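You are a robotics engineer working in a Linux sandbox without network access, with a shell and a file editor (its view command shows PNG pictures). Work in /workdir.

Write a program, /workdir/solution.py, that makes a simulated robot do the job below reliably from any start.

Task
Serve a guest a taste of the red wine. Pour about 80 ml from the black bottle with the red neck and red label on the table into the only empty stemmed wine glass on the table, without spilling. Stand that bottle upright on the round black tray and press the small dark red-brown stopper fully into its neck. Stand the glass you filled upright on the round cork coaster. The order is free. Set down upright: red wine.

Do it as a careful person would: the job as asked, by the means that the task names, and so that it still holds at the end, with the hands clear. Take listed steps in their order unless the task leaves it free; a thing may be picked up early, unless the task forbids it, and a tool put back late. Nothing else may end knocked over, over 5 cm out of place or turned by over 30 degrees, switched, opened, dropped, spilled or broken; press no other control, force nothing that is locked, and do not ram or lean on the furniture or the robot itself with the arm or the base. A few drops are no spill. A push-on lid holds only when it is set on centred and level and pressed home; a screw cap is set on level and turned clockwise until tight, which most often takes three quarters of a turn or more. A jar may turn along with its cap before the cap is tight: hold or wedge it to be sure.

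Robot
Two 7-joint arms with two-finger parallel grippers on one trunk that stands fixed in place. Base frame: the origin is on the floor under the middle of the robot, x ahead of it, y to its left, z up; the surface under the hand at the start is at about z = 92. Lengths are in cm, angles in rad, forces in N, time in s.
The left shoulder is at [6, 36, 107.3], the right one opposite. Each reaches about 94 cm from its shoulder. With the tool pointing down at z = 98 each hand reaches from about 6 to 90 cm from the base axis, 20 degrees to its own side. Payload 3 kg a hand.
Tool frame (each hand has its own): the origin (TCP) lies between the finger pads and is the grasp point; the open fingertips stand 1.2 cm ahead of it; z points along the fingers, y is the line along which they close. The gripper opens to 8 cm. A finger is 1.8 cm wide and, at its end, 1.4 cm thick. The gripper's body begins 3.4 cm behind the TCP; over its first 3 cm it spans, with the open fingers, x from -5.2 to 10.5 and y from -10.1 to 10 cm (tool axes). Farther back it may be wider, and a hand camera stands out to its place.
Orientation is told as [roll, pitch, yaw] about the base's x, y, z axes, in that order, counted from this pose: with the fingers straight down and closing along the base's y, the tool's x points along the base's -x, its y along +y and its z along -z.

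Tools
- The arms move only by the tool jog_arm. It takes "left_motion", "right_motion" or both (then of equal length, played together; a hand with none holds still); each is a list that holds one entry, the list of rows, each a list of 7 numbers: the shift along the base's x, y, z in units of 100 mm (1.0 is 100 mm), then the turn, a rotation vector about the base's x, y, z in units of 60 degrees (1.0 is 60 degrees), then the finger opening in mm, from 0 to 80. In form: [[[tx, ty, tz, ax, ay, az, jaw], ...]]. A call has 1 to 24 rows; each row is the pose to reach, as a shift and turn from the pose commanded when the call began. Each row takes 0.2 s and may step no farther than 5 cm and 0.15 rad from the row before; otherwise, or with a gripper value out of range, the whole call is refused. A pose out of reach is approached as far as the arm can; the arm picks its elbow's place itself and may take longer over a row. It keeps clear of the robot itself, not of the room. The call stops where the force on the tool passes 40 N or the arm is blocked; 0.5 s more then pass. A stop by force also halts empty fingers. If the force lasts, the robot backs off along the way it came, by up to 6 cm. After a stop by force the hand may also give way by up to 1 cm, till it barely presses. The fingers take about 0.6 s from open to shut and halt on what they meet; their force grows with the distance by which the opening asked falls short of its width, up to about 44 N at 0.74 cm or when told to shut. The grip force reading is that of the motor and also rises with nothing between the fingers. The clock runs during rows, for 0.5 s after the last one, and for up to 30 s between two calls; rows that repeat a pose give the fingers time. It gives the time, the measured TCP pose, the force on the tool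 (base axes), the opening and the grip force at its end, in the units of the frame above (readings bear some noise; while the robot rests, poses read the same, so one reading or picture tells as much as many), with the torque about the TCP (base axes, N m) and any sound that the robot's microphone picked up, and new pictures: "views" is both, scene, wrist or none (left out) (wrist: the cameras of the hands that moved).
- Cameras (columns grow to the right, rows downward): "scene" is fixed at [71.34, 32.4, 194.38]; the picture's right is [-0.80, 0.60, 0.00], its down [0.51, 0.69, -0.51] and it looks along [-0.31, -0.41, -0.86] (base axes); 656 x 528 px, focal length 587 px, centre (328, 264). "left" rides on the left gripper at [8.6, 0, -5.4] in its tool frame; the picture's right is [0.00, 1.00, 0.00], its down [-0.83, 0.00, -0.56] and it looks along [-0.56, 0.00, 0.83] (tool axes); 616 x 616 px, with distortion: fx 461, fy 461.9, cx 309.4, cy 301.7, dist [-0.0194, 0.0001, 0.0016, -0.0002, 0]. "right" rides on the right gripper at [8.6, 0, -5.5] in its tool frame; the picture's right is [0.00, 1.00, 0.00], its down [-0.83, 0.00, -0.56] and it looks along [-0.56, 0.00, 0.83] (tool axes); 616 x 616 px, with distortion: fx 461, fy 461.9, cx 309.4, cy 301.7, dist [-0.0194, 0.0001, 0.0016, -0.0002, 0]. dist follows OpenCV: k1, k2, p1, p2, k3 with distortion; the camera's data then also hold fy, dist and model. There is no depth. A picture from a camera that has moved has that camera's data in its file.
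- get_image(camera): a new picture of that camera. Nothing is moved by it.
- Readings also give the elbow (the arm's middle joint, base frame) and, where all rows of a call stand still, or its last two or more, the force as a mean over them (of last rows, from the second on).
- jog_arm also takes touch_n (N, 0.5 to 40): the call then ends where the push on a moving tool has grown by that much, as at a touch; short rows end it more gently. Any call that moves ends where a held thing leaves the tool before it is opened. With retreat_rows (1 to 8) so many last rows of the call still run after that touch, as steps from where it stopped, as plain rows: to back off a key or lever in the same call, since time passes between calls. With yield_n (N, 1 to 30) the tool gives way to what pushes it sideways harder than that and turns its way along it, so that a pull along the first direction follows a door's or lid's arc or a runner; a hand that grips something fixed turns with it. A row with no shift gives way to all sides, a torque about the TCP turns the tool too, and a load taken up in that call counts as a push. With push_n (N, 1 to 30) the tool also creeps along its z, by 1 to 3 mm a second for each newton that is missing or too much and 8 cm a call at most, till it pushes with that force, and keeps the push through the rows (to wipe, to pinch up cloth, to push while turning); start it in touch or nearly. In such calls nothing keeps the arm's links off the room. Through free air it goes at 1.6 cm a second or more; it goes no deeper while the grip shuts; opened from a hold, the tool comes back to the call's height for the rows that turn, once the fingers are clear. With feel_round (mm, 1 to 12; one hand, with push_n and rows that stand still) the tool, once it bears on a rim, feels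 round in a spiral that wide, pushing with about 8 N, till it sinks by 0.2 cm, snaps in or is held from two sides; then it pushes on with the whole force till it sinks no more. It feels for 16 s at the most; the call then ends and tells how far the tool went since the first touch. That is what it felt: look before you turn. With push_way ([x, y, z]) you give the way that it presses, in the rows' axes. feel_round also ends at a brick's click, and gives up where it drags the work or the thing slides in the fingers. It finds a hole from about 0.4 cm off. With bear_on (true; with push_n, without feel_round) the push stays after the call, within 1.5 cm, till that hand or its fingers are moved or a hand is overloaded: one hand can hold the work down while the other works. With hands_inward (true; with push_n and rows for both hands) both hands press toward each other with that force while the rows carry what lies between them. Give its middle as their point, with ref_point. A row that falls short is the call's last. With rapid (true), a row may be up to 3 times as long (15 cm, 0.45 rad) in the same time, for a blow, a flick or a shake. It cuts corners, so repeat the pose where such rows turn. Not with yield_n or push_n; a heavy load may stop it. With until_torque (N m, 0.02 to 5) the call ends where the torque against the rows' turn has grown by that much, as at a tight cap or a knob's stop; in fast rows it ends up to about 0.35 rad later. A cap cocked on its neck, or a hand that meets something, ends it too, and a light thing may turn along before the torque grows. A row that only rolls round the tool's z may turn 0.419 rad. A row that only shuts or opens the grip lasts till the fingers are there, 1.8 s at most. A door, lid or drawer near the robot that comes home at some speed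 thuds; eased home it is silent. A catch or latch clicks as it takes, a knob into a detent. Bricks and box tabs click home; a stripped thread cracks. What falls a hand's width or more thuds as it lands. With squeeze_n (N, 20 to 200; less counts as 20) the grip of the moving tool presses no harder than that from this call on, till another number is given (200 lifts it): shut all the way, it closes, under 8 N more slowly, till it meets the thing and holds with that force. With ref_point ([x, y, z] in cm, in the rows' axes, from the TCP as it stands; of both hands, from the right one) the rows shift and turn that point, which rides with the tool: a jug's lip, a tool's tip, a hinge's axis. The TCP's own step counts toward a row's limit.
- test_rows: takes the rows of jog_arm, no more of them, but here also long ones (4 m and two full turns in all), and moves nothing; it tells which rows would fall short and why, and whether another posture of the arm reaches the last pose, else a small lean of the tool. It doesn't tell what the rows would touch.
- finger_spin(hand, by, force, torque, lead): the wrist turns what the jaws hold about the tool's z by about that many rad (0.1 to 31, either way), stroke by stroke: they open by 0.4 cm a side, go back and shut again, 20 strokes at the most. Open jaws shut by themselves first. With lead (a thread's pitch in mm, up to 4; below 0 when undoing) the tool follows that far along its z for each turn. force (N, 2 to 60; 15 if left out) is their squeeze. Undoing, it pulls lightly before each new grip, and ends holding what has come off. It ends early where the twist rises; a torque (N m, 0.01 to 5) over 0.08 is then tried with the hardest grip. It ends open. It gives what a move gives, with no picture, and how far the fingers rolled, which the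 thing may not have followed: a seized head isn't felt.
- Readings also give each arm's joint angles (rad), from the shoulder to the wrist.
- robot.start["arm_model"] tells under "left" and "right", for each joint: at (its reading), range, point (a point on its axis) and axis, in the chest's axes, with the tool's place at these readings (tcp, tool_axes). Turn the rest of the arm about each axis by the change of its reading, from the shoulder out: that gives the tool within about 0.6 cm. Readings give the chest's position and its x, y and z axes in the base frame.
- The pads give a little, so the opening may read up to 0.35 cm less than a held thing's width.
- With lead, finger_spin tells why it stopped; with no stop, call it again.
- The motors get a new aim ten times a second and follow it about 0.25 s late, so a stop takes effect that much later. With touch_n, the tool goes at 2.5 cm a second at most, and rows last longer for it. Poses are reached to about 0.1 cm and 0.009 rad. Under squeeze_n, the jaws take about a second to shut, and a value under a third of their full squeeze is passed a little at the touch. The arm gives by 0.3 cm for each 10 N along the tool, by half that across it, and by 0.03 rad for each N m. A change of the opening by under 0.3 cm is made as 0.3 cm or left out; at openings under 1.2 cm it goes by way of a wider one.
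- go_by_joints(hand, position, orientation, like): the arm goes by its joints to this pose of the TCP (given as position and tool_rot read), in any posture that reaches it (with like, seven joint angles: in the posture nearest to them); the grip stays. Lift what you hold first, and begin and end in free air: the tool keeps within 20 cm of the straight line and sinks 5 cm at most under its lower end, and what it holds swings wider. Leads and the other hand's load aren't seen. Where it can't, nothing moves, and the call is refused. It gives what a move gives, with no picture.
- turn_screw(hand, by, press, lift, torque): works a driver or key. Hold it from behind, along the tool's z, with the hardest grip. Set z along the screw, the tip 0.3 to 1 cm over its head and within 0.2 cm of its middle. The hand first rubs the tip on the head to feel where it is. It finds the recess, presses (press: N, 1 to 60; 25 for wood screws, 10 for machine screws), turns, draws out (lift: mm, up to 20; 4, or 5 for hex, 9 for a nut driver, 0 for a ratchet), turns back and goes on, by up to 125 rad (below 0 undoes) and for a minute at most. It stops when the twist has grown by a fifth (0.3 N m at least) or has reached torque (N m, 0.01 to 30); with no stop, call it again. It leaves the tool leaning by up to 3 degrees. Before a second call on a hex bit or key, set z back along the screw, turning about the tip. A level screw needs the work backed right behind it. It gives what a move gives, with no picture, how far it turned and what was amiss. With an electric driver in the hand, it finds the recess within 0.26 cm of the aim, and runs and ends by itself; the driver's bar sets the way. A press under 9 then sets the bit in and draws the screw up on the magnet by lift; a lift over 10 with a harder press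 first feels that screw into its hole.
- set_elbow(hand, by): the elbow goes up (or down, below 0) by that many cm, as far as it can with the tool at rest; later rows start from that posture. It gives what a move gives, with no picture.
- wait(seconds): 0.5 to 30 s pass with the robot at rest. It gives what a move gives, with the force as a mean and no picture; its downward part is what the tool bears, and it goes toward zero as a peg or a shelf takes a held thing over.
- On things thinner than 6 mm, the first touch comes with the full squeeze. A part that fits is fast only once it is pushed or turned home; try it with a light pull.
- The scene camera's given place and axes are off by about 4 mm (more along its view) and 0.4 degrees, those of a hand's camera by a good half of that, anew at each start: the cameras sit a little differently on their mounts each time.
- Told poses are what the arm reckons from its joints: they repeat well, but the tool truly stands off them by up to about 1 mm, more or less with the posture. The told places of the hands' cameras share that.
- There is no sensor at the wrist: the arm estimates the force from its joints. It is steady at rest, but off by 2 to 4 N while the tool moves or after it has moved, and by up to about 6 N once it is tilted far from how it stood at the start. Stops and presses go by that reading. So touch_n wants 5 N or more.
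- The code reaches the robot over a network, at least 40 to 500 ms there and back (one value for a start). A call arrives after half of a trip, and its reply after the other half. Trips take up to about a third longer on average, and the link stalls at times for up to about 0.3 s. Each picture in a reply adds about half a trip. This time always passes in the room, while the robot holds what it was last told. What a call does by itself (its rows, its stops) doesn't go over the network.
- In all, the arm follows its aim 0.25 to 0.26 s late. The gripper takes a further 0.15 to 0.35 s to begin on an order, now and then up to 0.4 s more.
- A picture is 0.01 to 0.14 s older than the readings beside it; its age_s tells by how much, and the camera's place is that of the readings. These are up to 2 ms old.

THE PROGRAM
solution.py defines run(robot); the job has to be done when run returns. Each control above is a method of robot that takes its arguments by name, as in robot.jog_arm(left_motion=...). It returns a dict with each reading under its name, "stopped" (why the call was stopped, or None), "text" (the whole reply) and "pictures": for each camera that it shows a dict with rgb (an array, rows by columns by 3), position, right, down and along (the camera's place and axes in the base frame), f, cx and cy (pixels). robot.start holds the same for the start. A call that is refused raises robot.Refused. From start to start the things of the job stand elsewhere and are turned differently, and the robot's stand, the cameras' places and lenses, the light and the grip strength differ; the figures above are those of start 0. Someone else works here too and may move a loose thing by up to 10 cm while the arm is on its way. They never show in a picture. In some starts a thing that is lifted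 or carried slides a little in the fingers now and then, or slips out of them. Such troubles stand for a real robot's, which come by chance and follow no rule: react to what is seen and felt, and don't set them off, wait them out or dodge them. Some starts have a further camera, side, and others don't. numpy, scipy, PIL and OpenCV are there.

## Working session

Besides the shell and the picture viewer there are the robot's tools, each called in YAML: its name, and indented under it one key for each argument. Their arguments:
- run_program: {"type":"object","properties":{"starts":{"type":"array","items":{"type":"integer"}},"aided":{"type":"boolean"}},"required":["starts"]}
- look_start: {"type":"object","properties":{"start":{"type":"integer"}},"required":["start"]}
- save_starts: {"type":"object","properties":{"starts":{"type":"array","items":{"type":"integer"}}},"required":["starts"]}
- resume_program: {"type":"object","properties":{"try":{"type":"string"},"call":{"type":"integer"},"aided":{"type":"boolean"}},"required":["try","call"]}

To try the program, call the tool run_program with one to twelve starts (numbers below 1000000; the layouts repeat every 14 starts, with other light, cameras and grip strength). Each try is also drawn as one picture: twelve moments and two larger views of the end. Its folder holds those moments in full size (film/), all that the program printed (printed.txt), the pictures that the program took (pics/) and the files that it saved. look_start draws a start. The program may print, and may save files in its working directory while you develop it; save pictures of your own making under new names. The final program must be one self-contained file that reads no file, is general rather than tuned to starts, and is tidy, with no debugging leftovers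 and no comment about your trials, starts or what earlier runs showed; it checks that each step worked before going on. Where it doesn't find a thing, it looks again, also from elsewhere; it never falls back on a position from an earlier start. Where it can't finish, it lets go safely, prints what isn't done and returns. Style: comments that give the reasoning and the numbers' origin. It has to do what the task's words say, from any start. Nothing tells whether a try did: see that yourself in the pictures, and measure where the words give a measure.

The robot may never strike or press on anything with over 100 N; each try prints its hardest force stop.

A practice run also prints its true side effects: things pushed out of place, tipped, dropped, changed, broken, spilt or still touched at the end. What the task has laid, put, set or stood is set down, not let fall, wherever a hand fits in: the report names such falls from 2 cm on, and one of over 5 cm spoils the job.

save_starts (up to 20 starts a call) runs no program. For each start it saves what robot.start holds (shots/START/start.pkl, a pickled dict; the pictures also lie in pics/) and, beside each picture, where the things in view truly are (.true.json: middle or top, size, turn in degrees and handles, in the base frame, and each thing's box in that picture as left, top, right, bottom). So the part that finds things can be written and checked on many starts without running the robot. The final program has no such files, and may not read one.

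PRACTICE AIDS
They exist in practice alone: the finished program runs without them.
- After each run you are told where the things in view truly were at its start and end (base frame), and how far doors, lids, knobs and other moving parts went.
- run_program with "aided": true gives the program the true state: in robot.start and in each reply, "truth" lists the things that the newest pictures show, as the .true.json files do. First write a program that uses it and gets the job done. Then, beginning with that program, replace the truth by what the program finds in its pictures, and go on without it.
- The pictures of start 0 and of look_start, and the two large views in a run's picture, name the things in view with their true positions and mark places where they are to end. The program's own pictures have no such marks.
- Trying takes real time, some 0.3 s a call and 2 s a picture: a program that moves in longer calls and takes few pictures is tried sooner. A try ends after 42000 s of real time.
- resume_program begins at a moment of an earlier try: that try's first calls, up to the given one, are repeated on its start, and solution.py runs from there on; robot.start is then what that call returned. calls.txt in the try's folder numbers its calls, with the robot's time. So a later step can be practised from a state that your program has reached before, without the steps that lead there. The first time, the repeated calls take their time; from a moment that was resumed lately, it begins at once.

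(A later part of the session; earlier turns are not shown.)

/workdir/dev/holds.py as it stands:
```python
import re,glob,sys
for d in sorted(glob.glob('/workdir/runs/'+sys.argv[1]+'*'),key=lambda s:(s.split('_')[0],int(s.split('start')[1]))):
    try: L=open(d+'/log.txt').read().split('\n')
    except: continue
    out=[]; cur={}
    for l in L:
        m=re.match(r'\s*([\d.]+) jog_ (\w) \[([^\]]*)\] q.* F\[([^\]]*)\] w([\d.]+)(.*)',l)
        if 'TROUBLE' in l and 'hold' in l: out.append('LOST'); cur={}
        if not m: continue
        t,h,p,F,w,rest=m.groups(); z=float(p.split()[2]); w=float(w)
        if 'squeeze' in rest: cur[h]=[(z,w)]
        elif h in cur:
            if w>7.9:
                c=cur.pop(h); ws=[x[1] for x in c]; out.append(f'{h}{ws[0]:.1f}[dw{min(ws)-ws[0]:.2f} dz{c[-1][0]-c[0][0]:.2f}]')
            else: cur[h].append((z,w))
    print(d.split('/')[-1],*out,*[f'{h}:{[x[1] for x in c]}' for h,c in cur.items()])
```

```bash
cd /workdir/runs; for s in 0 1 2 3 4 5 6 7 9 10 11 13; do echo "== $s"; grep -E "pushed|proud|sag|TROUBLE|plug" 017_start$s/log.txt | sed 's/ score / s/; s/   v0*//; s/ s0.000//' | tr '\n' ';' | cut -c1-900; echo; done; python3 ../dev/holds.py 017; tail -12 017_start1/log.txt | cut -c1-180;  tail -8 017_start6/log.txt | cut -c1-180
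```

```text
== 0
12 sag [-0.04] s0.525 ;13 sag [-0.11] s0.559 ;TROUBLE the left hand lost its hold;TROUBLE the left hand lost its hold;36 sag [0.1] s0.296 ;37 sag [0.31] s0.253 ;52 sag [-1.72] s0.372 ;TROUBLE the left hand lost its hold;61 sag [-1.51] s0.345 ;62 plug [ 0.06 -0.04 -2.8  -0.1   0.26] ;63 sag [-0.04] s0.407 ;63 pushed [1.06 1.7 ] s1.000 ;63 proud [-0.08] ;67 sag [0.1] s0.213 ;68 sag [0.1] s0.321 ;TROUBLE the right arm finds no way to [ 43. -13. 138.];

== 1
10 sag [-0.25] s0.387 ;11 sag [-0.25] s0.388 ;20 sag [0.24] s0.536 ;21 sag [0.1] s0.566 ;36 sag [-2.] s0.355 ;37 plug [ 0.04 -0.01 -2.8  -0.15  0.05] ;38 sag [-0.04] s0.355 ;38 pushed [0.99 1.77] s1.000 ;38 proud [-0.05] ;42 sag [-0.32] s0.240 ;43 sag [-0.11] s0.299 ;TROUBLE the right arm finds no way to [ 47.  -8. 138.];

== 2
10 sag [-0.39] s0.421 ;11 sag [-0.46] s0.411 ;19 sag [0.03] s0.479 ;20 sag [0.03] s0.504 ;35 sag [-1.65] s0.382 ;36 plug [ 0.04 -0.03 -2.8  -0.08  0.33] ;37 sag [-0.11] s0.476 ;37 pushed [1.03 1.66] s1.000 ;37 proud [0.07] ;41 sag [-0.39] s0.236 ;42 sag [-0.18] s0.326 ;TROUBLE the left arm finds no way to [ 49.   7. 138.];

== 3
10 sag [-0.25] s0.398 ;11 sag [-0.39] s0.349 ;19 sag [0.1] s0.490 ;20 sag [0.1] s0.539 ;35 sag [-1.65] s0.372 ;36 plug [ 0.04 -0.01 -2.8  -0.08 -0.21] ;37 sag [2.2] s0.388 ;37 pushed [2.75 2.25] ;38 sag [-0.04] s0.517 ;38 pushed [1.02 1.74] s1.000 ;38 proud [0.03] ;42 sag [-0.25] s0.265 ;43 sag [-0.25] s0.370 ;TROUBLE the right arm finds no way to [ 48.  -3. 138.];

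== 4
10 sag [-0.18] s0.276 ;11 sag [-0.18] s0.235 ;19 sag [0.03] s0.545 ;20 sag [0.03] s0.590 ;TROUBLE something is in the way under the bottle;

== 5
10 sag [-0.18] s0.335 ;11 sag [-0.25] s0.276 ;20 sag [-0.04] s0.514 ;21 sag [-0.11] s0.558 ;36 sag [-1.51] s0.389 ;37 plug [ 0.03 -0.01 -2.8   0.04  0.08] ;38 sag [2.34] s0.405 ;38 pushed [2.79 2.35] ;39 sag [1.92] s0.385 ;39 pushed [2.79 1.93] ;40 sag [-0.04] s0.492 ;40 pushed [1.05 1.71] s1.000 ;40 proud [0.02] ;45 sag [-0.18] s0.233 ;46 sag [0.24] s0.281 ;TROUBLE the left arm finds no way to [ 48.   7. 138.];

== 6
10 sag [-0.11] s0.277 ;11 sag [-0.39] s0.273 ;19 sag [-0.11] s0.532 ;20 sag [-0.04] s0.506 ;35 sag [-1.51] s0.350 ;36 plug [ 0.05 -0.04 -2.8   0.04  0.09] ;37 sag [-0.04] s0.386 ;37 pushed [1.6  1.16] ;37 proud [-0.05] ;42 sag [-0.18] s0.244 ;43 sag [0.03] s0.238 ;TROUBLE the left arm finds no way to [ 49.   2. 138.];

== 7
10 sag [-0.39] s0.359 ;11 sag [-0.18] s0.270 ;19 sag [0.17] s0.491 ;20 sag [0.17] s0.571 ;35 sag [-1.79] s0.344 ;36 plug [ 0.18 -0.02 -2.8  -0.02  0.17] ;37 sag [-0.18] s0.349 ;37 pushed [1.   1.62] s1.000 ;37 proud [-0.02] ;42 sag [-0.32] s0.233 ;43 sag [-0.95] s0.309 ;TROUBLE the right arm finds no way to [ 54.  -8. 138.];

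== 9
10 sag [-0.32] s0.487 ;11 sag [-0.32] s0.360 ;19 sag [-0.04] s0.602 ;20 sag [-0.04] s0.639 ;35 sag [-1.93] s0.375 ;36 plug [ 0.03 -0.03 -2.8  -0.05  0.01] ;37 sag [-0.04] s0.528 ;37 pushed [1.03 1.73] s1.000 ;37 proud [0.09] ;41 sag [-0.39] s0.247 ;42 sag [-0.18] s0.278 ;50 sag [0.17] s0.468 ;51 sag [0.17] s0.473 ;

== 10
11 sag [-0.11] s0.637 ;12 sag [-0.11] s0.627 ;19 sag [-0.11] s0.337 ;20 sag [-0.11] s0.260 ;35 sag [-1.72] s0.359 ;36 plug [ 0.06 -0.03 -2.8  -0.18  0.04] ;37 sag [0.45] s0.319 ;37 pushed [1.05 2.2 ] s1.000 ;37 proud [-0.06] ;41 sag [-0.18] s0.265 ;42 sag [-0.25] s0.305 ;TROUBLE the left arm finds no way to [ 48.   2. 138.];

== 11
10 sag [-0.32] s0.459 ;11 sag [-0.25] s0.374 ;19 sag [-0.18] s0.572 ;20 sag [0.03] s0.579 ;35 sag [-1.51] s0.379 ;36 plug [ 0.1  -0.04 -2.8  -0.03  0.12] ;37 sag [-0.11] s0.540 ;37 pushed [1.   1.69] s1.000 ;37 proud [0.06] ;41 sag [-0.46] s0.243 ;42 sag [-0.67] s0.407 ;TROUBLE the right arm finds no way to [ 51.  -5. 138.];

== 13
10 sag [-0.39] s0.387 ;11 sag [-0.04] s0.286 ;20 sag [0.03] s0.441 ;21 sag [0.03] s0.512 ;36 sag [-1.58] s0.375 ;37 plug [-0.01  0.02 -2.8   0.05  0.02] ;38 sag [0.03] s0.514 ;38 pushed [1.05 1.78] s1.000 ;38 proud [0.02] ;42 sag [-0.11] s0.235 ;43 sag [-0.04] s0.322 ;TROUBLE the right arm finds no way to [ 47.  -8. 138.];

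017_start0 r3.0[dw0.00 dz0.40] LOST LOST l7.5[dw-0.48 dz1.24] r7.4[dw-0.08 dz0.27] LOST l3.1[dw0.00 dz31.93] l7.4[dw0.00 dz0.24]
017_start1 l7.4[dw0.00 dz0.37] r3.0[dw-0.07 dz0.80] r7.4[dw0.00 dz0.04] l3.2[dw0.00 dz31.93] l7.4[dw0.00 dz0.26]
017_start2 l7.5[dw0.00 dz0.40] r3.0[dw0.00 dz0.42] r7.2[dw0.00 dz0.00] l3.2[dw0.00 dz31.95] l7.4[dw0.00 dz0.22]
017_start3 l7.5[dw0.00 dz0.41] r3.0[dw0.00 dz0.39] r7.3[dw-0.02 dz0.01] l3.2[dw0.00 dz31.92] l7.4[dw0.00 dz0.20]
017_start4 r7.4[dw0.00 dz0.41] r3.0[dw-0.02 dz0.90] r:[7.46, 7.48, 7.46, 7.46, 7.46, 7.46, 7.46, 7.46, 7.46]
017_start5 l7.5[dw0.00 dz0.40] r2.9[dw0.00 dz0.41] r7.3[dw0.00 dz-0.01] l3.2[dw0.00 dz31.90] l7.5[dw-0.03 dz0.26]
017_start6 l7.5[dw0.00 dz0.39] r2.9[dw0.00 dz0.46] r7.4[dw-0.05 dz-0.02] l3.2[dw0.00 dz31.94] l7.4[dw-0.01 dz0.21]
017_start7 l7.4[dw0.00 dz0.43] r2.9[dw-0.02 dz0.49] r7.4[dw0.00 dz0.02] l3.1[dw0.00 dz31.96] l7.4[dw0.00 dz0.10]
017_start9 l7.4[dw0.00 dz0.39] r3.0[dw0.00 dz0.38] r7.2[dw0.00 dz0.03] l3.1[dw0.00 dz31.93] l7.5[dw0.00 dz0.21] l3.0[dw0.00 dz0.03]
017_start10 r3.0[dw0.00 dz0.44] l7.4[dw-0.23 dz0.88] r7.5[dw0.00 dz0.03] l3.2[dw0.00 dz31.91] l7.5[dw-0.16 dz0.52]
017_start11 l7.4[dw-0.03 dz0.42] r3.0[dw0.00 dz0.44] r7.5[dw0.00 dz0.01] l3.2[dw0.00 dz31.94] l7.4[dw0.00 dz0.23]
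017_start13 l7.5[dw-0.16 dz0.76] r3.0[dw-0.07 dz1.15] r7.4[dw-0.09 dz0.31] l3.2[dw0.00 dz31.92] l7.3[dw-0.27 dz0.93]
 263.5 jog_ l [ 32.66 -33.71 113.12] q[ 0.7  0.4  0.6  1.6 -0.5  0.8 -2.5] F[-0. -2.  0.] w7.36 {'touch_n': 5} stopped in row 14 (left hand): the force on the tool changed by as mu
 265.8 jog_ l [ 32.66 -33.71 113.12] q[ 0.7  0.4  0.6  1.6 -0.5  0.8 -2.5] F[ 1. -3. -0.] w8.01    
 268.1 jog_ l [ 31.2  -30.   138.05] q[ 0.8  0.4  0.7  1.  -0.4  1.4 -2.7] F[ 1.  0. -1.] w8.01    
 273.1 swing2 l ok [ 23.72 -10.33 138.     0.    90.    69.08] q[ 0.9 -0.1  0.3  1.3  0.   1.9 -0. ] like[ 1.2 -0.1  0.   1.3 -0.   1.9  0. ]
 274.4 jog_ l [ 26.59 -17.75 138.06] q[ 1.   0.3  0.4  0.8 -0.1  2.   0.1] F[ 2. -1.  0.] w8.01    
   v046 coaster [ 32.73 -33.78  92.  ] score 0.482  err [-0.07 -0.08  0.  ] 0.0
   v046 glass [ 32.96 -33.84  92.6 ] score 0.051  err [ 0.16 -0.14  0.  ] 0.0
 280.3 swing1 r ok [ 49.8  -46.62 138.03 -18.15  75.04 249.36] q[-0.2 -0.4 -0.   1.8 -0.   1.5 -1.8] like[-0.2 -0.4 -0.   1.7 -0.   1.6 -1.8]
 280.3 swing0 r REFUSED [ 52.64 -27.27 138.02   3.6   82.51 283.44] q[-0.2 -0.4 -0.   1.8 -0.   1.5 -1.8] like[ 0.2 -0.2 -0.   1.5 -0.   1.7 -1.2]
 280.3 swing1 r REFUSED [ 46.77  -7.78 138.     0.    90.   291.98] q[-0.2 -0.4 -0.   1.8 -0.   1.5 -1.8] like[ 0.6 -0.1  0.   1.3  0.   1.9 -0.6]
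 280.3 swing2 r REFUSED [ 46.77  -7.78 138.     0.    90.   291.98] q[-0.2 -0.4 -0.   1.8 -0.   1.5 -1.8] like[ 0.6 -0.1  0.   1.3  0.   1.9 -0.6]
TROUBLE the right arm finds no way to [ 47.  -8. 138.]
   v046 glass [25.6  -4.92 92.6 ] score 0.065  err [-0.2  -0.02  0.  ] 0.0
 305.1 swing2 r ok [ 46.68  -7.76 138.     0.    90.   291.89] q[ 0.5 -0.1  0.1  1.3  0.   1.9 -0.6] like[ 0.6 -0.1  0.   1.3  0.   1.9 -0.6]
 308.6 swing1 l ok [ 43.74  11.25 138.    12.19  46.94 130.96] q[ 0.8 -0.5 -0.   2.  -0.7  1.3 -1.2] like[ 0.8 -0.5 -0.   2.  -0.7  1.3 -1.2]
 310.2 swing0 l ok [ 48.     7.82 138.03   5.82  28.12 153.22] q[ 0.8 -0.5 -0.   2.1 -1.   1.  -1.4] like[ 0.8 -0.5 -0.   2.1 -1.   1.  -1.4]
 310.2 swing0 l REFUSED [ 48.64   2.35 138.    -6.18  15.   180.  ] q[ 0.8 -0.5 -0.   2.1 -1.   1.  -1.4] like[ 0.9 -0.5 -0.1  2.2 -1.3  0.7 -1.7]
 310.2 swing1 l REFUSED [ 48.64   2.35 138.    -6.18  15.   180.  ] q[ 0.8 -0.5 -0.   2.1 -1.   1.  -1.4] like[ 0.9 -0.5 -0.1  2.2 -1.3  0.7 -1.7]
 310.2 swing2 l REFUSED [ 48.64   2.35 138.    -6.18  15.   180.  ] q[ 0.8 -0.5 -0.   2.1 -1.   1.  -1.4] like[ 0.9 -0.5 -0.1  2.2 -1.3  0.7 -1.7]
TROUBLE the left arm finds no way to [ 49.   2. 138.]
```

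```bash
cd /workdir/runs; tail -22 017_start4/log.txt | cut -c1-170; grep -B4 -A3 "lost its" 017_start0/log.txt | cut -c1-190
```

```text
   v025 tray [52.2  13.83 92.  ] score 0.224  err [0.1  0.23 0.  ] 0.0
   v025 glass [52.4  21.39 92.4 ] score 0.035  err [ 0.2  -0.01  0.  ] 0.0
   v025 bottle [51.41  7.5  92.4 ] score 0.181  err [ 0.01 -0.    0.  ] 0.0
   v026 bottle [51.44  7.5  92.4 ] score 0.000  err [ 0.04 -0.    0.  ] 0.0
 148.9 jog_ r [ 45.37   6.91 105.04] q[ 1.   0.1  0.1  2.4 -2.1  1.2 -0.6] F[ 2. -3. -1.] w8.01    
 152.1 jog_ r [ 51.05   7.47 104.97] q[ 0.9  0.2  0.1  2.3 -2.1  1.2 -0.6] F[ 2. -5.  0.] w8.01 {'touch_n': 7}   
 153.7 jog_ r [ 51.04   7.47 104.98] q[ 0.9  0.2  0.1  2.3 -2.1  1.2 -0.6] F[ 2. -5.  0.] w7.46 {'squeeze_n': 200}   
 156.6 swing2 l ok [ 44.61  36.67 135.17 -62.59  36.     0.  ] q[-0.2 -0.6 -0.1  2.2  0.9  1.5 -1.5] like[-0.3 -0.6 -0.1  2.2  0.9  1.5 -1.5]
 159.3 jog_ l [ 44.68  36.62 109.12] q[-0.2 -0.6 -0.1  2.7  1.   1.1 -2. ] F[-6.  1.  1.] w8.01    
   v027 glass [52.19 21.57 92.4 ] score 0.413  err [-0.01  0.17  0.  ] 0.0
 163.2 jog_ r [ 53.15   7.87 108.24] q[ 0.9  0.2  0.1  2.2 -2.1  1.1 -0.6] F[  2.  -3. -13.] w7.48    
 168.7 jog_ r [ 53.76   1.8  108.76] q[ 0.8  0.   0.   2.4 -2.2  1.1 -1.7] F[  1.  -2. -12.] w7.46    
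 170.5 jog_ r [ 53.9    0.36 111.63] q[ 0.8 -0.  -0.   2.4 -2.2  1.  -1.9] F[  2.  -2. -11.] w7.46    
   v028 mouth [18.9   0.    0.05] score 0.163 
   v029 dry [0.] score 1.000 
 174.5 jog_ r [ 53.8    0.42 111.59] q[ 0.8 -0.  -0.   2.4 -2.2  1.  -1.9] F[  2.  -3. -12.] w7.46    
   v030 poured [0.] score 0.000 
 183.7 jog_ r [ 53.34   6.61 107.94] q[ 0.9  0.1 -0.   2.2 -2.2  1.1 -0.8] F[  2.  -3. -13.] w7.46    
 185.5 jog_ r [ 53.17   7.75 108.3 ] q[ 0.9  0.2  0.   2.2 -2.1  1.1 -0.6] F[  2.  -3. -12.] w7.46    
 186.5 jog_ r [ 50.88   7.59 107.4 ] q[ 1.   0.1  0.   2.3 -2.1  1.1 -0.6] F[ 2. -2.  1.] w7.46    
 188.1 jog_ r [ 50.85   7.55 107.38] q[ 0.9  0.1  0.   2.3 -2.1  1.1 -0.6] F[ 2. -2. -8.] w7.46 {'touch_n': 10} stopped in row 5 (right hand): the force on the tool chang
TROUBLE something is in the way under the bottle
   v019 glass [73.29  3.68 92.  ] score 0.032  err [-0.01  0.08  0.  ] 0.0
 104.6 jog_ l [ 73.3    3.67 112.5 ] q[ 0.4  0.3  0.1  1.7 -0.   0.6 -3.1] F[2. 1. 0.] w8.0 {'touch_n': 7}   
 106.2 jog_ l [ 73.31   3.69 112.47] q[ 0.4  0.3  0.1  1.7 -0.   0.6 -3.1] F[2. 1. 0.] w7.52 {'squeeze_n': 25}   
 107.9 jog_ l [ 73.23   3.67 116.92] q[ 0.4  0.3  0.1  1.6 -0.   0.7 -3.1] F[-1.  1. -1.] w6.44  stopped in row 7 (left hand): the held thing left the tool; the commanded pose is now the mea
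TROUBLE the left hand lost its hold
 110.0 jog_ r [ 24.8  -71.27 137.97] q[-1.  -0.7 -0.1  2.1 -0.1  1.2 -3.1] F[ 1. -1.  0.] w8.0    
 111.7 jog_ l [ 73.25   3.67 116.93] q[ 0.4  0.3  0.1  1.6 -0.   0.7 -3.1] F[-0.  1. -1.] w8.0    
 113.9 jog_ l [ 69.57   5.38 137.99] q[ 0.4  0.3  0.1  1.1 -0.   1.3 -3.1] F[0. 2. 0.] w8.0    
--
   v027 glass [73.32  3.86 92.  ] score 0.036  err [0.02 0.06 0.  ] 0.0
 154.6 jog_ l [ 73.29   3.83 112.48] q[ 0.4  0.3  0.   1.7 -0.   0.6 -3.1] F[ 0.  1. -2.] w8.0 {'touch_n': 7}   
 156.2 jog_ l [ 73.29   3.85 112.5 ] q[ 0.4  0.3  0.   1.7 -0.   0.6 -3.1] F[ 0.  1. -2.] w7.52 {'squeeze_n': 25}   
 158.1 jog_ l [ 73.28   3.83 116.89] q[ 0.4  0.3  0.   1.6 -0.   0.7 -3.1] F[-1.  1. -2.] w5.52  stopped in row 7 (left hand): the held thing left the tool; the commanded pose is now the mea
TROUBLE the left hand lost its hold
 160.2 jog_ r [ 24.79 -71.31 138.01] q[-1.  -0.7 -0.1  2.1 -0.1  1.2 -3.1] F[-0. -1.  2.] w8.0    
 162.0 jog_ l [ 73.29   3.83 116.92] q[ 0.4  0.3  0.   1.6 -0.   0.7 -3.1] F[-1.  1. -2.] w7.96    
 164.3 jog_ l [ 69.58   5.56 137.99] q[ 0.4  0.3  0.1  1.1 -0.   1.3 -3.1] F[ 0.  2. -2.] w7.96    
--
 324.0 jog_ l [31.86 12.17 94.79] q[ 0.7 -0.4  0.1  2.8  0.   0.7  0.2] F[-0.  1.  0.] w3.2 {'squeeze_n': 200}   
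 326.1 jog_ l [31.83 12.25 99.26] q[ 0.7 -0.5  0.1  2.8  0.   0.9  0.2] F[ 1.  2. -1.] w3.2    
   v052 sag [-1.72] score 0.372 
 328.1 jog_ l [ 31.89  12.24 110.38] q[ 0.7 -0.6  0.1  2.6  0.   1.2  0.2] F[-0.  2.  0.] w0.0  stopped in row 7 (left hand): the held thing left the tool; the commanded pose is now the meas
TROUBLE the left hand lost its hold
 330.2 jog_ r [ 24.78 -71.28 138.  ] q[-1.  -0.7 -0.1  2.1 -0.1  1.2 -3.1] F[ 1. -0.  0.] w8.0    
 331.9 jog_ l [ 31.92  12.24 110.39] q[ 0.7 -0.6  0.1  2.6  0.   1.2  0.2] F[ 0.  2. -0.] w8.0    
 334.5 jog_ l [ 31.84  12.22 137.97] q[ 0.7 -0.5  0.   1.8  0.   1.9  0.2] F[ 0.  2. -1.] w8.0    
```

```bash
cd /workdir/dev; ls; wc -l src/*.py; cat build.sh; cat ed.py; cat z2.py; cat hooks.py
```

```text
base.py
build.sh
data.py
ed.py
ex1.py
ex2.py
ex3.py
ex4.py
ex5.py
holds.py
hooks.py
lib.py
mont.py
o.png
o1.png
prof.py
rooms.pkl
src
t1.py
t10.py
t11.py
t12.py
t13.py
t14.py
t15.py
t16.py
t17.py
t18.py
t19.py
t2.py
t20.py
t21.py
t22.py
t23.py
t24.py
t25.py
t26.py
t27.py
t28.py
t29.py
t3.py
t30.py
t31.py
t4.py
t5.py
t6.py
t7.py
t8.py
t9.py
z0.py
z1.py
z2.py
  104 src/a_head.py
  145 src/b_view.py
  134 src/c_find.py
   89 src/d_room.py
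  238 src/e_arm.py
  158 src/f_pour.py
  413 src/g_job.py
 1281 total
#!/bin/bash
cd /workdir/dev
if [ -z "$1" ]; then cat src/*.py > ../solution.py; else cat src/*.py hooks.py "$@" > ../solution.py; fi
python3 -m py_compile ../solution.py
def sub(f,a,b,n=1):
    f='/workdir/dev/src/'+f
    s=open(f).read(); assert s.count(a)>=1,(f,a); open(f,'w').write(s.replace(a,b) if n==0 else s.replace(a,b,n))
def cut(f,a,b,new):
    f='/workdir/dev/src/'+f
    s=open(f).read(); i=s.index(a); j=s.index(b,i) if b else len(s); open(f,'w').write(s[:i]+new+s[j:])

def dry(self, gauge): self.job.note('dry', np.array([gauge.read(self.arms.look('left'))]), gauge.weight.mean(), True); self.job.served = True
Pour.flow = dry
def run(robot):
    j = Job(robot); j.served = False
    for k in range(4):
        try:
            j.survey(); log('floor', j.floor, [m.place for m in j.arms.mounts.values()])
            if not j.served: log('STEP serve'); j.serve()
            if not j.corked: log('STEP stopper'); j.stopper()
            log('STEP deliver'); j.deliver()
            print('DONE', j.arms.readings['clock']); return
        except Trouble as t:
            print('TROUBLE', round(j.arms.readings['clock']), t); log('TROUBLE', t)
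            if not isinstance(t, Slipped): return
            j.let_go()
        except Exception:
            import traceback; log(traceback.format_exc()); print(traceback.format_exc()[-600:]); return

# ---- DEV HOOKS
import pickle, time
np.set_printoptions(precision=2, suppress=True, linewidth=200)
LOG = open('log.txt', 'w'); NV = [0]; TRUTH = {}
TN = {'red wine bottle': 'bottle', 'white wine glass': 'glass', 'round tray': 'tray', 'coaster': 'coaster', 'red wine stopper': 'stopper'}
def log(*a): print(*a, file=LOG, flush=True)
def _truth(r):
    for t in (r.get('truth') or []):
        if t['name'] in TN: TRUTH[TN[t['name']]] = np.array([*t['centre'][:2], t['foot_top_z'][0], t['tilt']])
_call = Arms.call
def call(self, control, **kw):
    try: s = _call(self, control, **kw)
    except Trouble as t:
        log('REFUSED', t); raise
    h = kw.get('hand') or ('left' if 'left_motion' in kw else 'right' if 'right_motion' in kw else None)
    r = self.readings
    if h: log(f"{r['clock']:6.1f} {control[:4]} {h[0]} {self.tool(h)[0]} q{np.array(r[h + '_joint angles']).round(1)} F{np.array(r[h + '_wrist_force']).round(0)} w{r[h + '_grip_width']}", {k: v for k, v in kw.items() if k.endswith('_n') or k == 'feel_round'} or '', s or '', r['text'][:400].replace('\n', ' ') if ('feel_round' in kw or (s and 'touch_n' not in kw)) else '', [(k, v) for k, v in r.items() if 'sound' in k or 'heard' in k] or '')
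    return s
Arms.call = call
def look(self, hand, settle=True):
    if settle: self.call('wait', seconds=0.5)
    r = self.robot.get_image(camera=hand); _truth(r)
    return self.view(hand, r['pictures'][hand])
Arms.look = look
_view = Arms.view
def view(self, hand, picture):
    v = _view(self, hand, picture); v.n = NV[0]; NV[0] += 1
    pickle.dump(dict(pic=dict(picture), tool=v.tool, opening=self.opening(hand), hand=hand, mount=(v.mount.place, v.mount.axes), table=v.mount.table, truth=dict(TRUTH), clock=self.readings['clock']), open(f'v{v.n:03d}.pkl', 'wb'))
    return v
Arms.view = view
def note(self, name, foot, score, found):
    log(f'   v{NV[0] - 1:03d} {name} {foot} score {score:.3f} {"" if found else "NOT FOUND"}', *(('err', foot - TRUTH[name][:3], TRUTH[name][3]) if name in TRUTH else ()))
Job.note = note
_swing = Arms.swing
def swing(self, hand, place, axes, posture, splits=2):
    t = self.readings['clock']; ok = _swing(self, hand, place, axes, posture, splits); r = self.readings
    log(f"{r['clock']:6.1f} swing{splits} {hand[0]} {'ok' if ok else 'REFUSED'} {pose_of(place, axes)} q{np.array(r[hand + '_joint angles']).round(1)} like{posture.round(1)}")
    return ok
Arms.swing = swing
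```

```bash
cd /workdir/dev; cat src/a_head.py src/b_view.py
```

```text
"""Serve a taste of red wine with the two-armed robot.

The empty glass and the bottle are first brought to the tray, where both hands reach
them and nothing stands in the way. The right hand pours while the left hand's camera
reads the level. Then the bottle is stood on the tray and stoppered, and the glass is
taken to the coaster.

Lengths are in cm, forces in N and angles in degrees unless noted. Heights of things
count from their foot. Their shapes were measured in close pictures and with the jaws.
"""
import warnings

import cv2
import numpy as np
from scipy import ndimage, sparse
from scipy.sparse.csgraph import dijkstra
from scipy.spatial.transform import Rotation

HANDS = ("left", "right")
UP = np.array([0.0, 0.0, 1.0])
TABLE_Z = 92.0                          # as told; checked against the pictures
AREA = (16.0, 104.0, -62.0, 56.0)       # x and y limits of what the arms can work on

# Outlines as (height, radius) pairs.
GLASS_FOOT = [(0.2, 3.85)]
GLASS_BOWL = [(9.5, 1.9), (10, 2.45), (11, 3.3), (12, 3.8), (13, 4.1), (14, 4.27), (15, 4.3),
              (16, 4.27), (17, 4.15), (18, 4.0), (19, 3.8), (20, 3.6), (21.2, 3.3)]
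GLASS_H, BOTTLE_H, STOPPER_H, PLUG_H = 21.2, 33.3, 3.4, 1.7
BOTTLE_R, TRAY_FLOOR, COASTER_H = 3.75, 0.4, 0.6


class Trouble(Exception):
    """A step can't be finished."""


# ---------------------------------------------------------------- geometry

FINGERS_DOWN = np.diag([-1.0, 1.0, -1.0])


def turn(vector):
    return cv2.Rodrigues(np.asarray(vector, float))[0]


def turn_between(start, end):
    return Rotation.from_matrix(end @ start.T).as_rotvec()


def axes_of(rpy):
    return Rotation.from_euler("xyz", rpy).as_matrix() @ FINGERS_DOWN


def rpy_of(axes):
    with warnings.catch_warnings():         # level fingers sit at the Euler angles' pole
        warnings.simplefilter("ignore")
        return Rotation.from_matrix(axes @ FINGERS_DOWN).as_euler("xyz")


def aim(heading, dip, roll):
    """Tool axes for fingers that point along heading and dip below the level.

    At roll 0 the camera is under the hand, at +-180 on top of it.
    """
    heading, dip, roll = np.radians([heading, dip, roll])
    return turn([0, 0, heading]) @ turn([0, dip - np.pi / 2, 0]) @ FINGERS_DOWN @ turn([0, 0, roll])


def pose_of(place, axes):
    """A pose is (x, y, z, heading, dip, roll) of the TCP, with the angles of aim()."""
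    heading = bearing(axes[:, 2])
    dip = -np.degrees(np.arcsin(axes[2, 2]))
    return np.array([*place, heading, dip, bearing(axes[:, 0] @ aim(heading, dip, 0)) % 360])


def pose_at(place, like):
    return np.append(place, like[3:])


def toward(heading):
    heading = np.radians(heading)
    return np.stack([np.cos(heading), np.sin(heading)], -1)


def bearing(vector):
    return np.degrees(np.arctan2(vector[..., 1], vector[..., 0]))


def length(vector):
    return np.linalg.norm(vector, axis=-1)


def grid(box, step):
    xs, ys = np.arange(box[0], box[1], step), np.arange(box[2], box[3], step)
    return np.stack(np.meshgrid(xs, ys, indexing="ij"), -1)


def at_height(xy, z):
    xy = np.asarray(xy, float)
    return np.concatenate([xy, np.broadcast_to(z, xy.shape[:-1])[..., None]], -1)


def circle(centre, radius, count=72):
    return centre + at_height(radius * toward(np.arange(count) * 360.0 / count), 0.0)


# ---------------------------------------------------------------- pictures

def blur(image, sigma):
    return cv2.GaussianBlur(image, (0, 0), sigma)


def sample(image, pixels):
    """Interpolated values of an image at an array of (column, row) places; 0 outside it."""
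    flat = np.nan_to_num(pixels).reshape(-1, 2).astype(np.float32)
    padded = np.resize(flat, (-(-len(flat) // 1000), 1000, 2))      # remap wants short rows
    values = cv2.remap(image, padded, None, cv2.INTER_LINEAR)
    return values.reshape(-1, *image.shape[2:])[:len(flat)].reshape(pixels.shape[:-1] + image.shape[2:])


def ramp(value, low, high):
    return np.clip((value - low) / (high - low), 0, 1)


# The corner where a dark pad meets its white finger: its place in the tool frame with
# open jaws, its mean pixel over many camera mountings, and its two edges in pixels.
PAD_CORNER = np.array([0.99, 4.91, -0.6])
PAD_PIXELS = np.array([[40.8, 495.0], [576.7, 494.8]])
PAD_EDGES = np.array([[29.5, -56.0], [28.5, 49.0]])
# What a finger hides, as points in the tool frame counted from its pad's face.
FINGER = np.array([[x, y, z] for x in (-1.3, 1.3) for y, z in ((-0.3, 1.6), (1.6, 1.6), (-0.3, -1.2), (4.5, -3.4), (1.2, -3.4))])


class Mount:
    """Where a hand's camera sits in the tool frame, and the colour that it gives the table."""

    def __init__(self, picture, tool):
        self.axes = np.array([picture["right"], picture["down"], picture["along"]]) @ tool[1]
        self.place = (np.array(picture["position"]) - tool[0]) @ tool[1]
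        self.table = None

    def calibrate(self, views):
        """Correct the place from where the open fingers show in these views.

        The told place is off by some 2 mm, too much for the 3 mm of play round the glass.
        The fingers are so near that their shift in the picture is due to the place alone.
        """
        self.table = np.median([view.table_colour() for view in views], 0)
        pixels = []
        for side in (0, 1):
            places = PAD_PIXELS[side] + grid((-45, 45.1, -45, 45.1), 0.5).reshape(-1, 2)
            pixels.append(places[sum(view.pad_corner_fit(places, side) for view in views).argmax()])
        rays = (np.array(pixels) - views[0].centre) / views[0].focal
        rays /= 1 + views[0].dist[0] * (rays ** 2).sum(1, keepdims=True)
        depth = 2 * PAD_CORNER[1] / (rays[1, 0] - rays[0, 0])
        place = PAD_CORNER * [1, 0, 1] - depth * np.append(rays.mean(0), 1) @ self.axes
        if abs(pixels[0][1] - pixels[1][1]) < 10 and length(place - self.place) < 1.1:
            self.place = place


class View:
    """One picture of a hand camera, with the measures that the finders work on."""

    def __init__(self, picture, tool, opening, mount):
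        self.rgb, self.tool, self.mount = picture["rgb"], tool, mount
        self.axes = mount.axes @ tool[1].T
        self.focal = np.array([picture["f"], picture.get("fy", picture["f"])])
        self.centre = np.array([picture["cx"], picture["cy"]])
        self.dist = picture.get("dist", np.zeros(5))
        # Logarithms make contrast and colour independent of exposure and colour cast.
        self.log = np.log(self.rgb.astype(np.float32) + 8)
        self.free = np.zeros(self.rgb.shape[:2], np.float32)
        self.free[3:-3, 3:-3] = 1
        for side in (-1, 1):
            finger = (FINGER + [0, opening / 2, 0]) * [1, side, 1]
            self.free *= 1 - self.cover(tool[0] + finger @ tool[1].T)
        self.layers = {}

    @property
    def eye(self):
        return self.tool[0] + self.tool[1] @ self.mount.place

    def project(self, points):
        """Pixels of points; far outside the picture for points beside or behind the camera."""
        local = (np.asarray(points, float) - self.eye) @ self.axes.T
        depth = np.maximum(local[..., 2:], 0.3 * length(local)[..., None] + 1e-6)
        x, y = np.moveaxis(local[..., :2] / depth, -1, 0)
        k1, k2, p1, p2, _ = self.dist
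        r2 = x * x + y * y
        gain = 1 + r2 * (k1 + r2 * k2)
        bent = np.stack([x * gain + 2 * p1 * x * y + p2 * (r2 + 2 * x * x),
                         y * gain + 2 * p2 * x * y + p1 * (r2 + 2 * y * y)], -1)
        return np.where(local[..., 2:] > 0, self.centre + self.focal * bent, -1e3)

    def cover(self, points):
        """A mask of what the hull of these points covers."""
        hull = cv2.convexHull(self.project(points).astype(np.float32))
        return cv2.fillConvexPoly(np.zeros_like(self.free), hull.astype(np.int32), 1)

    def layer(self, name):
        if not self.layers:
            self.make_layers()
        return self.layers[name]

    def colour(self):
        """Lightness, redness and yellowness of each pixel."""
        red, green, blue = np.moveaxis(blur(self.log, 1.2), -1, 0)
        return np.stack([(red + green + blue) / 3, red - green, green - blue], -1)

    def table_colour(self):
        """The commonest brown on the near part of the table, sought from that wood in average light."""
        pixels = self.project(at_height(grid((24, 84, -40, 40), 0.5), TABLE_Z))
        seen = sample(self.colour(), pixels)[sample(self.free, pixels) > 0.99]
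        table = np.array([4.45, 0.2, 0.31])
        for reach in ((0.9, 0.14, 0.2), (0.5, 0.09, 0.14), (0.5, 0.09, 0.14)):
            alike = (np.abs(seen - table) < reach).all(1)
            if alike.sum() > 100:
                table = np.median(seen[alike], 0)
        return table

    def make_layers(self):
        """Colours are told against the table's own, which cancels the camera's cast."""
        light, reddish, yellowish = np.moveaxis(self.colour() - self.mount.table.astype(np.float32), -1, 0)
        # The grain and shadows of the wood stay within these limits.
        wood = ((light > -0.8) & (light < 0.55) & (reddish > -0.1) & (yellowish > -0.17)
                & (yellowish < 0.3) & (np.abs(reddish - 0.4 * yellowish) < 0.09))
        sharp = blur(self.log, 0.8)
        self.layers = {
            "wood": wood.astype(np.float32),
            "grey": ramp(-reddish, 0.04, 0.11) * ramp(-light, -1.0, -0.8),
            "dark": ramp(-light, 0.3, 0.7),
            "bright": ramp(light, 0.4, 0.75),
            "red": ramp(reddish, 0.3, 0.6),
            "maroon": ramp(reddish - 0.6 * yellowish, 0.04, 0.14),
            "light": sharp.mean(2),
            "slope": np.dstack([cv2.Sobel(sharp, -1, 1, 0), cv2.Sobel(sharp, -1, 0, 1)]) / 8,
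        }

    def pad_corner_fit(self, places, side):
        """How well each place shows both dark-to-light edges of a pad's corner."""
        mirror = np.array([1 - 2 * side, 1])
        light, fit = blur(self.log.mean(2), 0.8), 1.0
        for edge in PAD_EDGES:
            outward = np.array([-abs(edge[1]), edge[0] * np.sign(edge[1])]) / length(edge) * mirror
            line = places[:, None] + np.linspace(0.15, 0.9, 12)[:, None] * edge * mirror
            inside = sample(np.ones_like(light), line + 1.2 * outward) > 0.99
            step = (sample(light, line + 1.2 * outward) - sample(light, line - 1.2 * outward)) * inside
            fit = fit * np.sqrt(np.maximum(step.sum(1) / np.maximum(inside.sum(1), 6), 0))
        return fit
```

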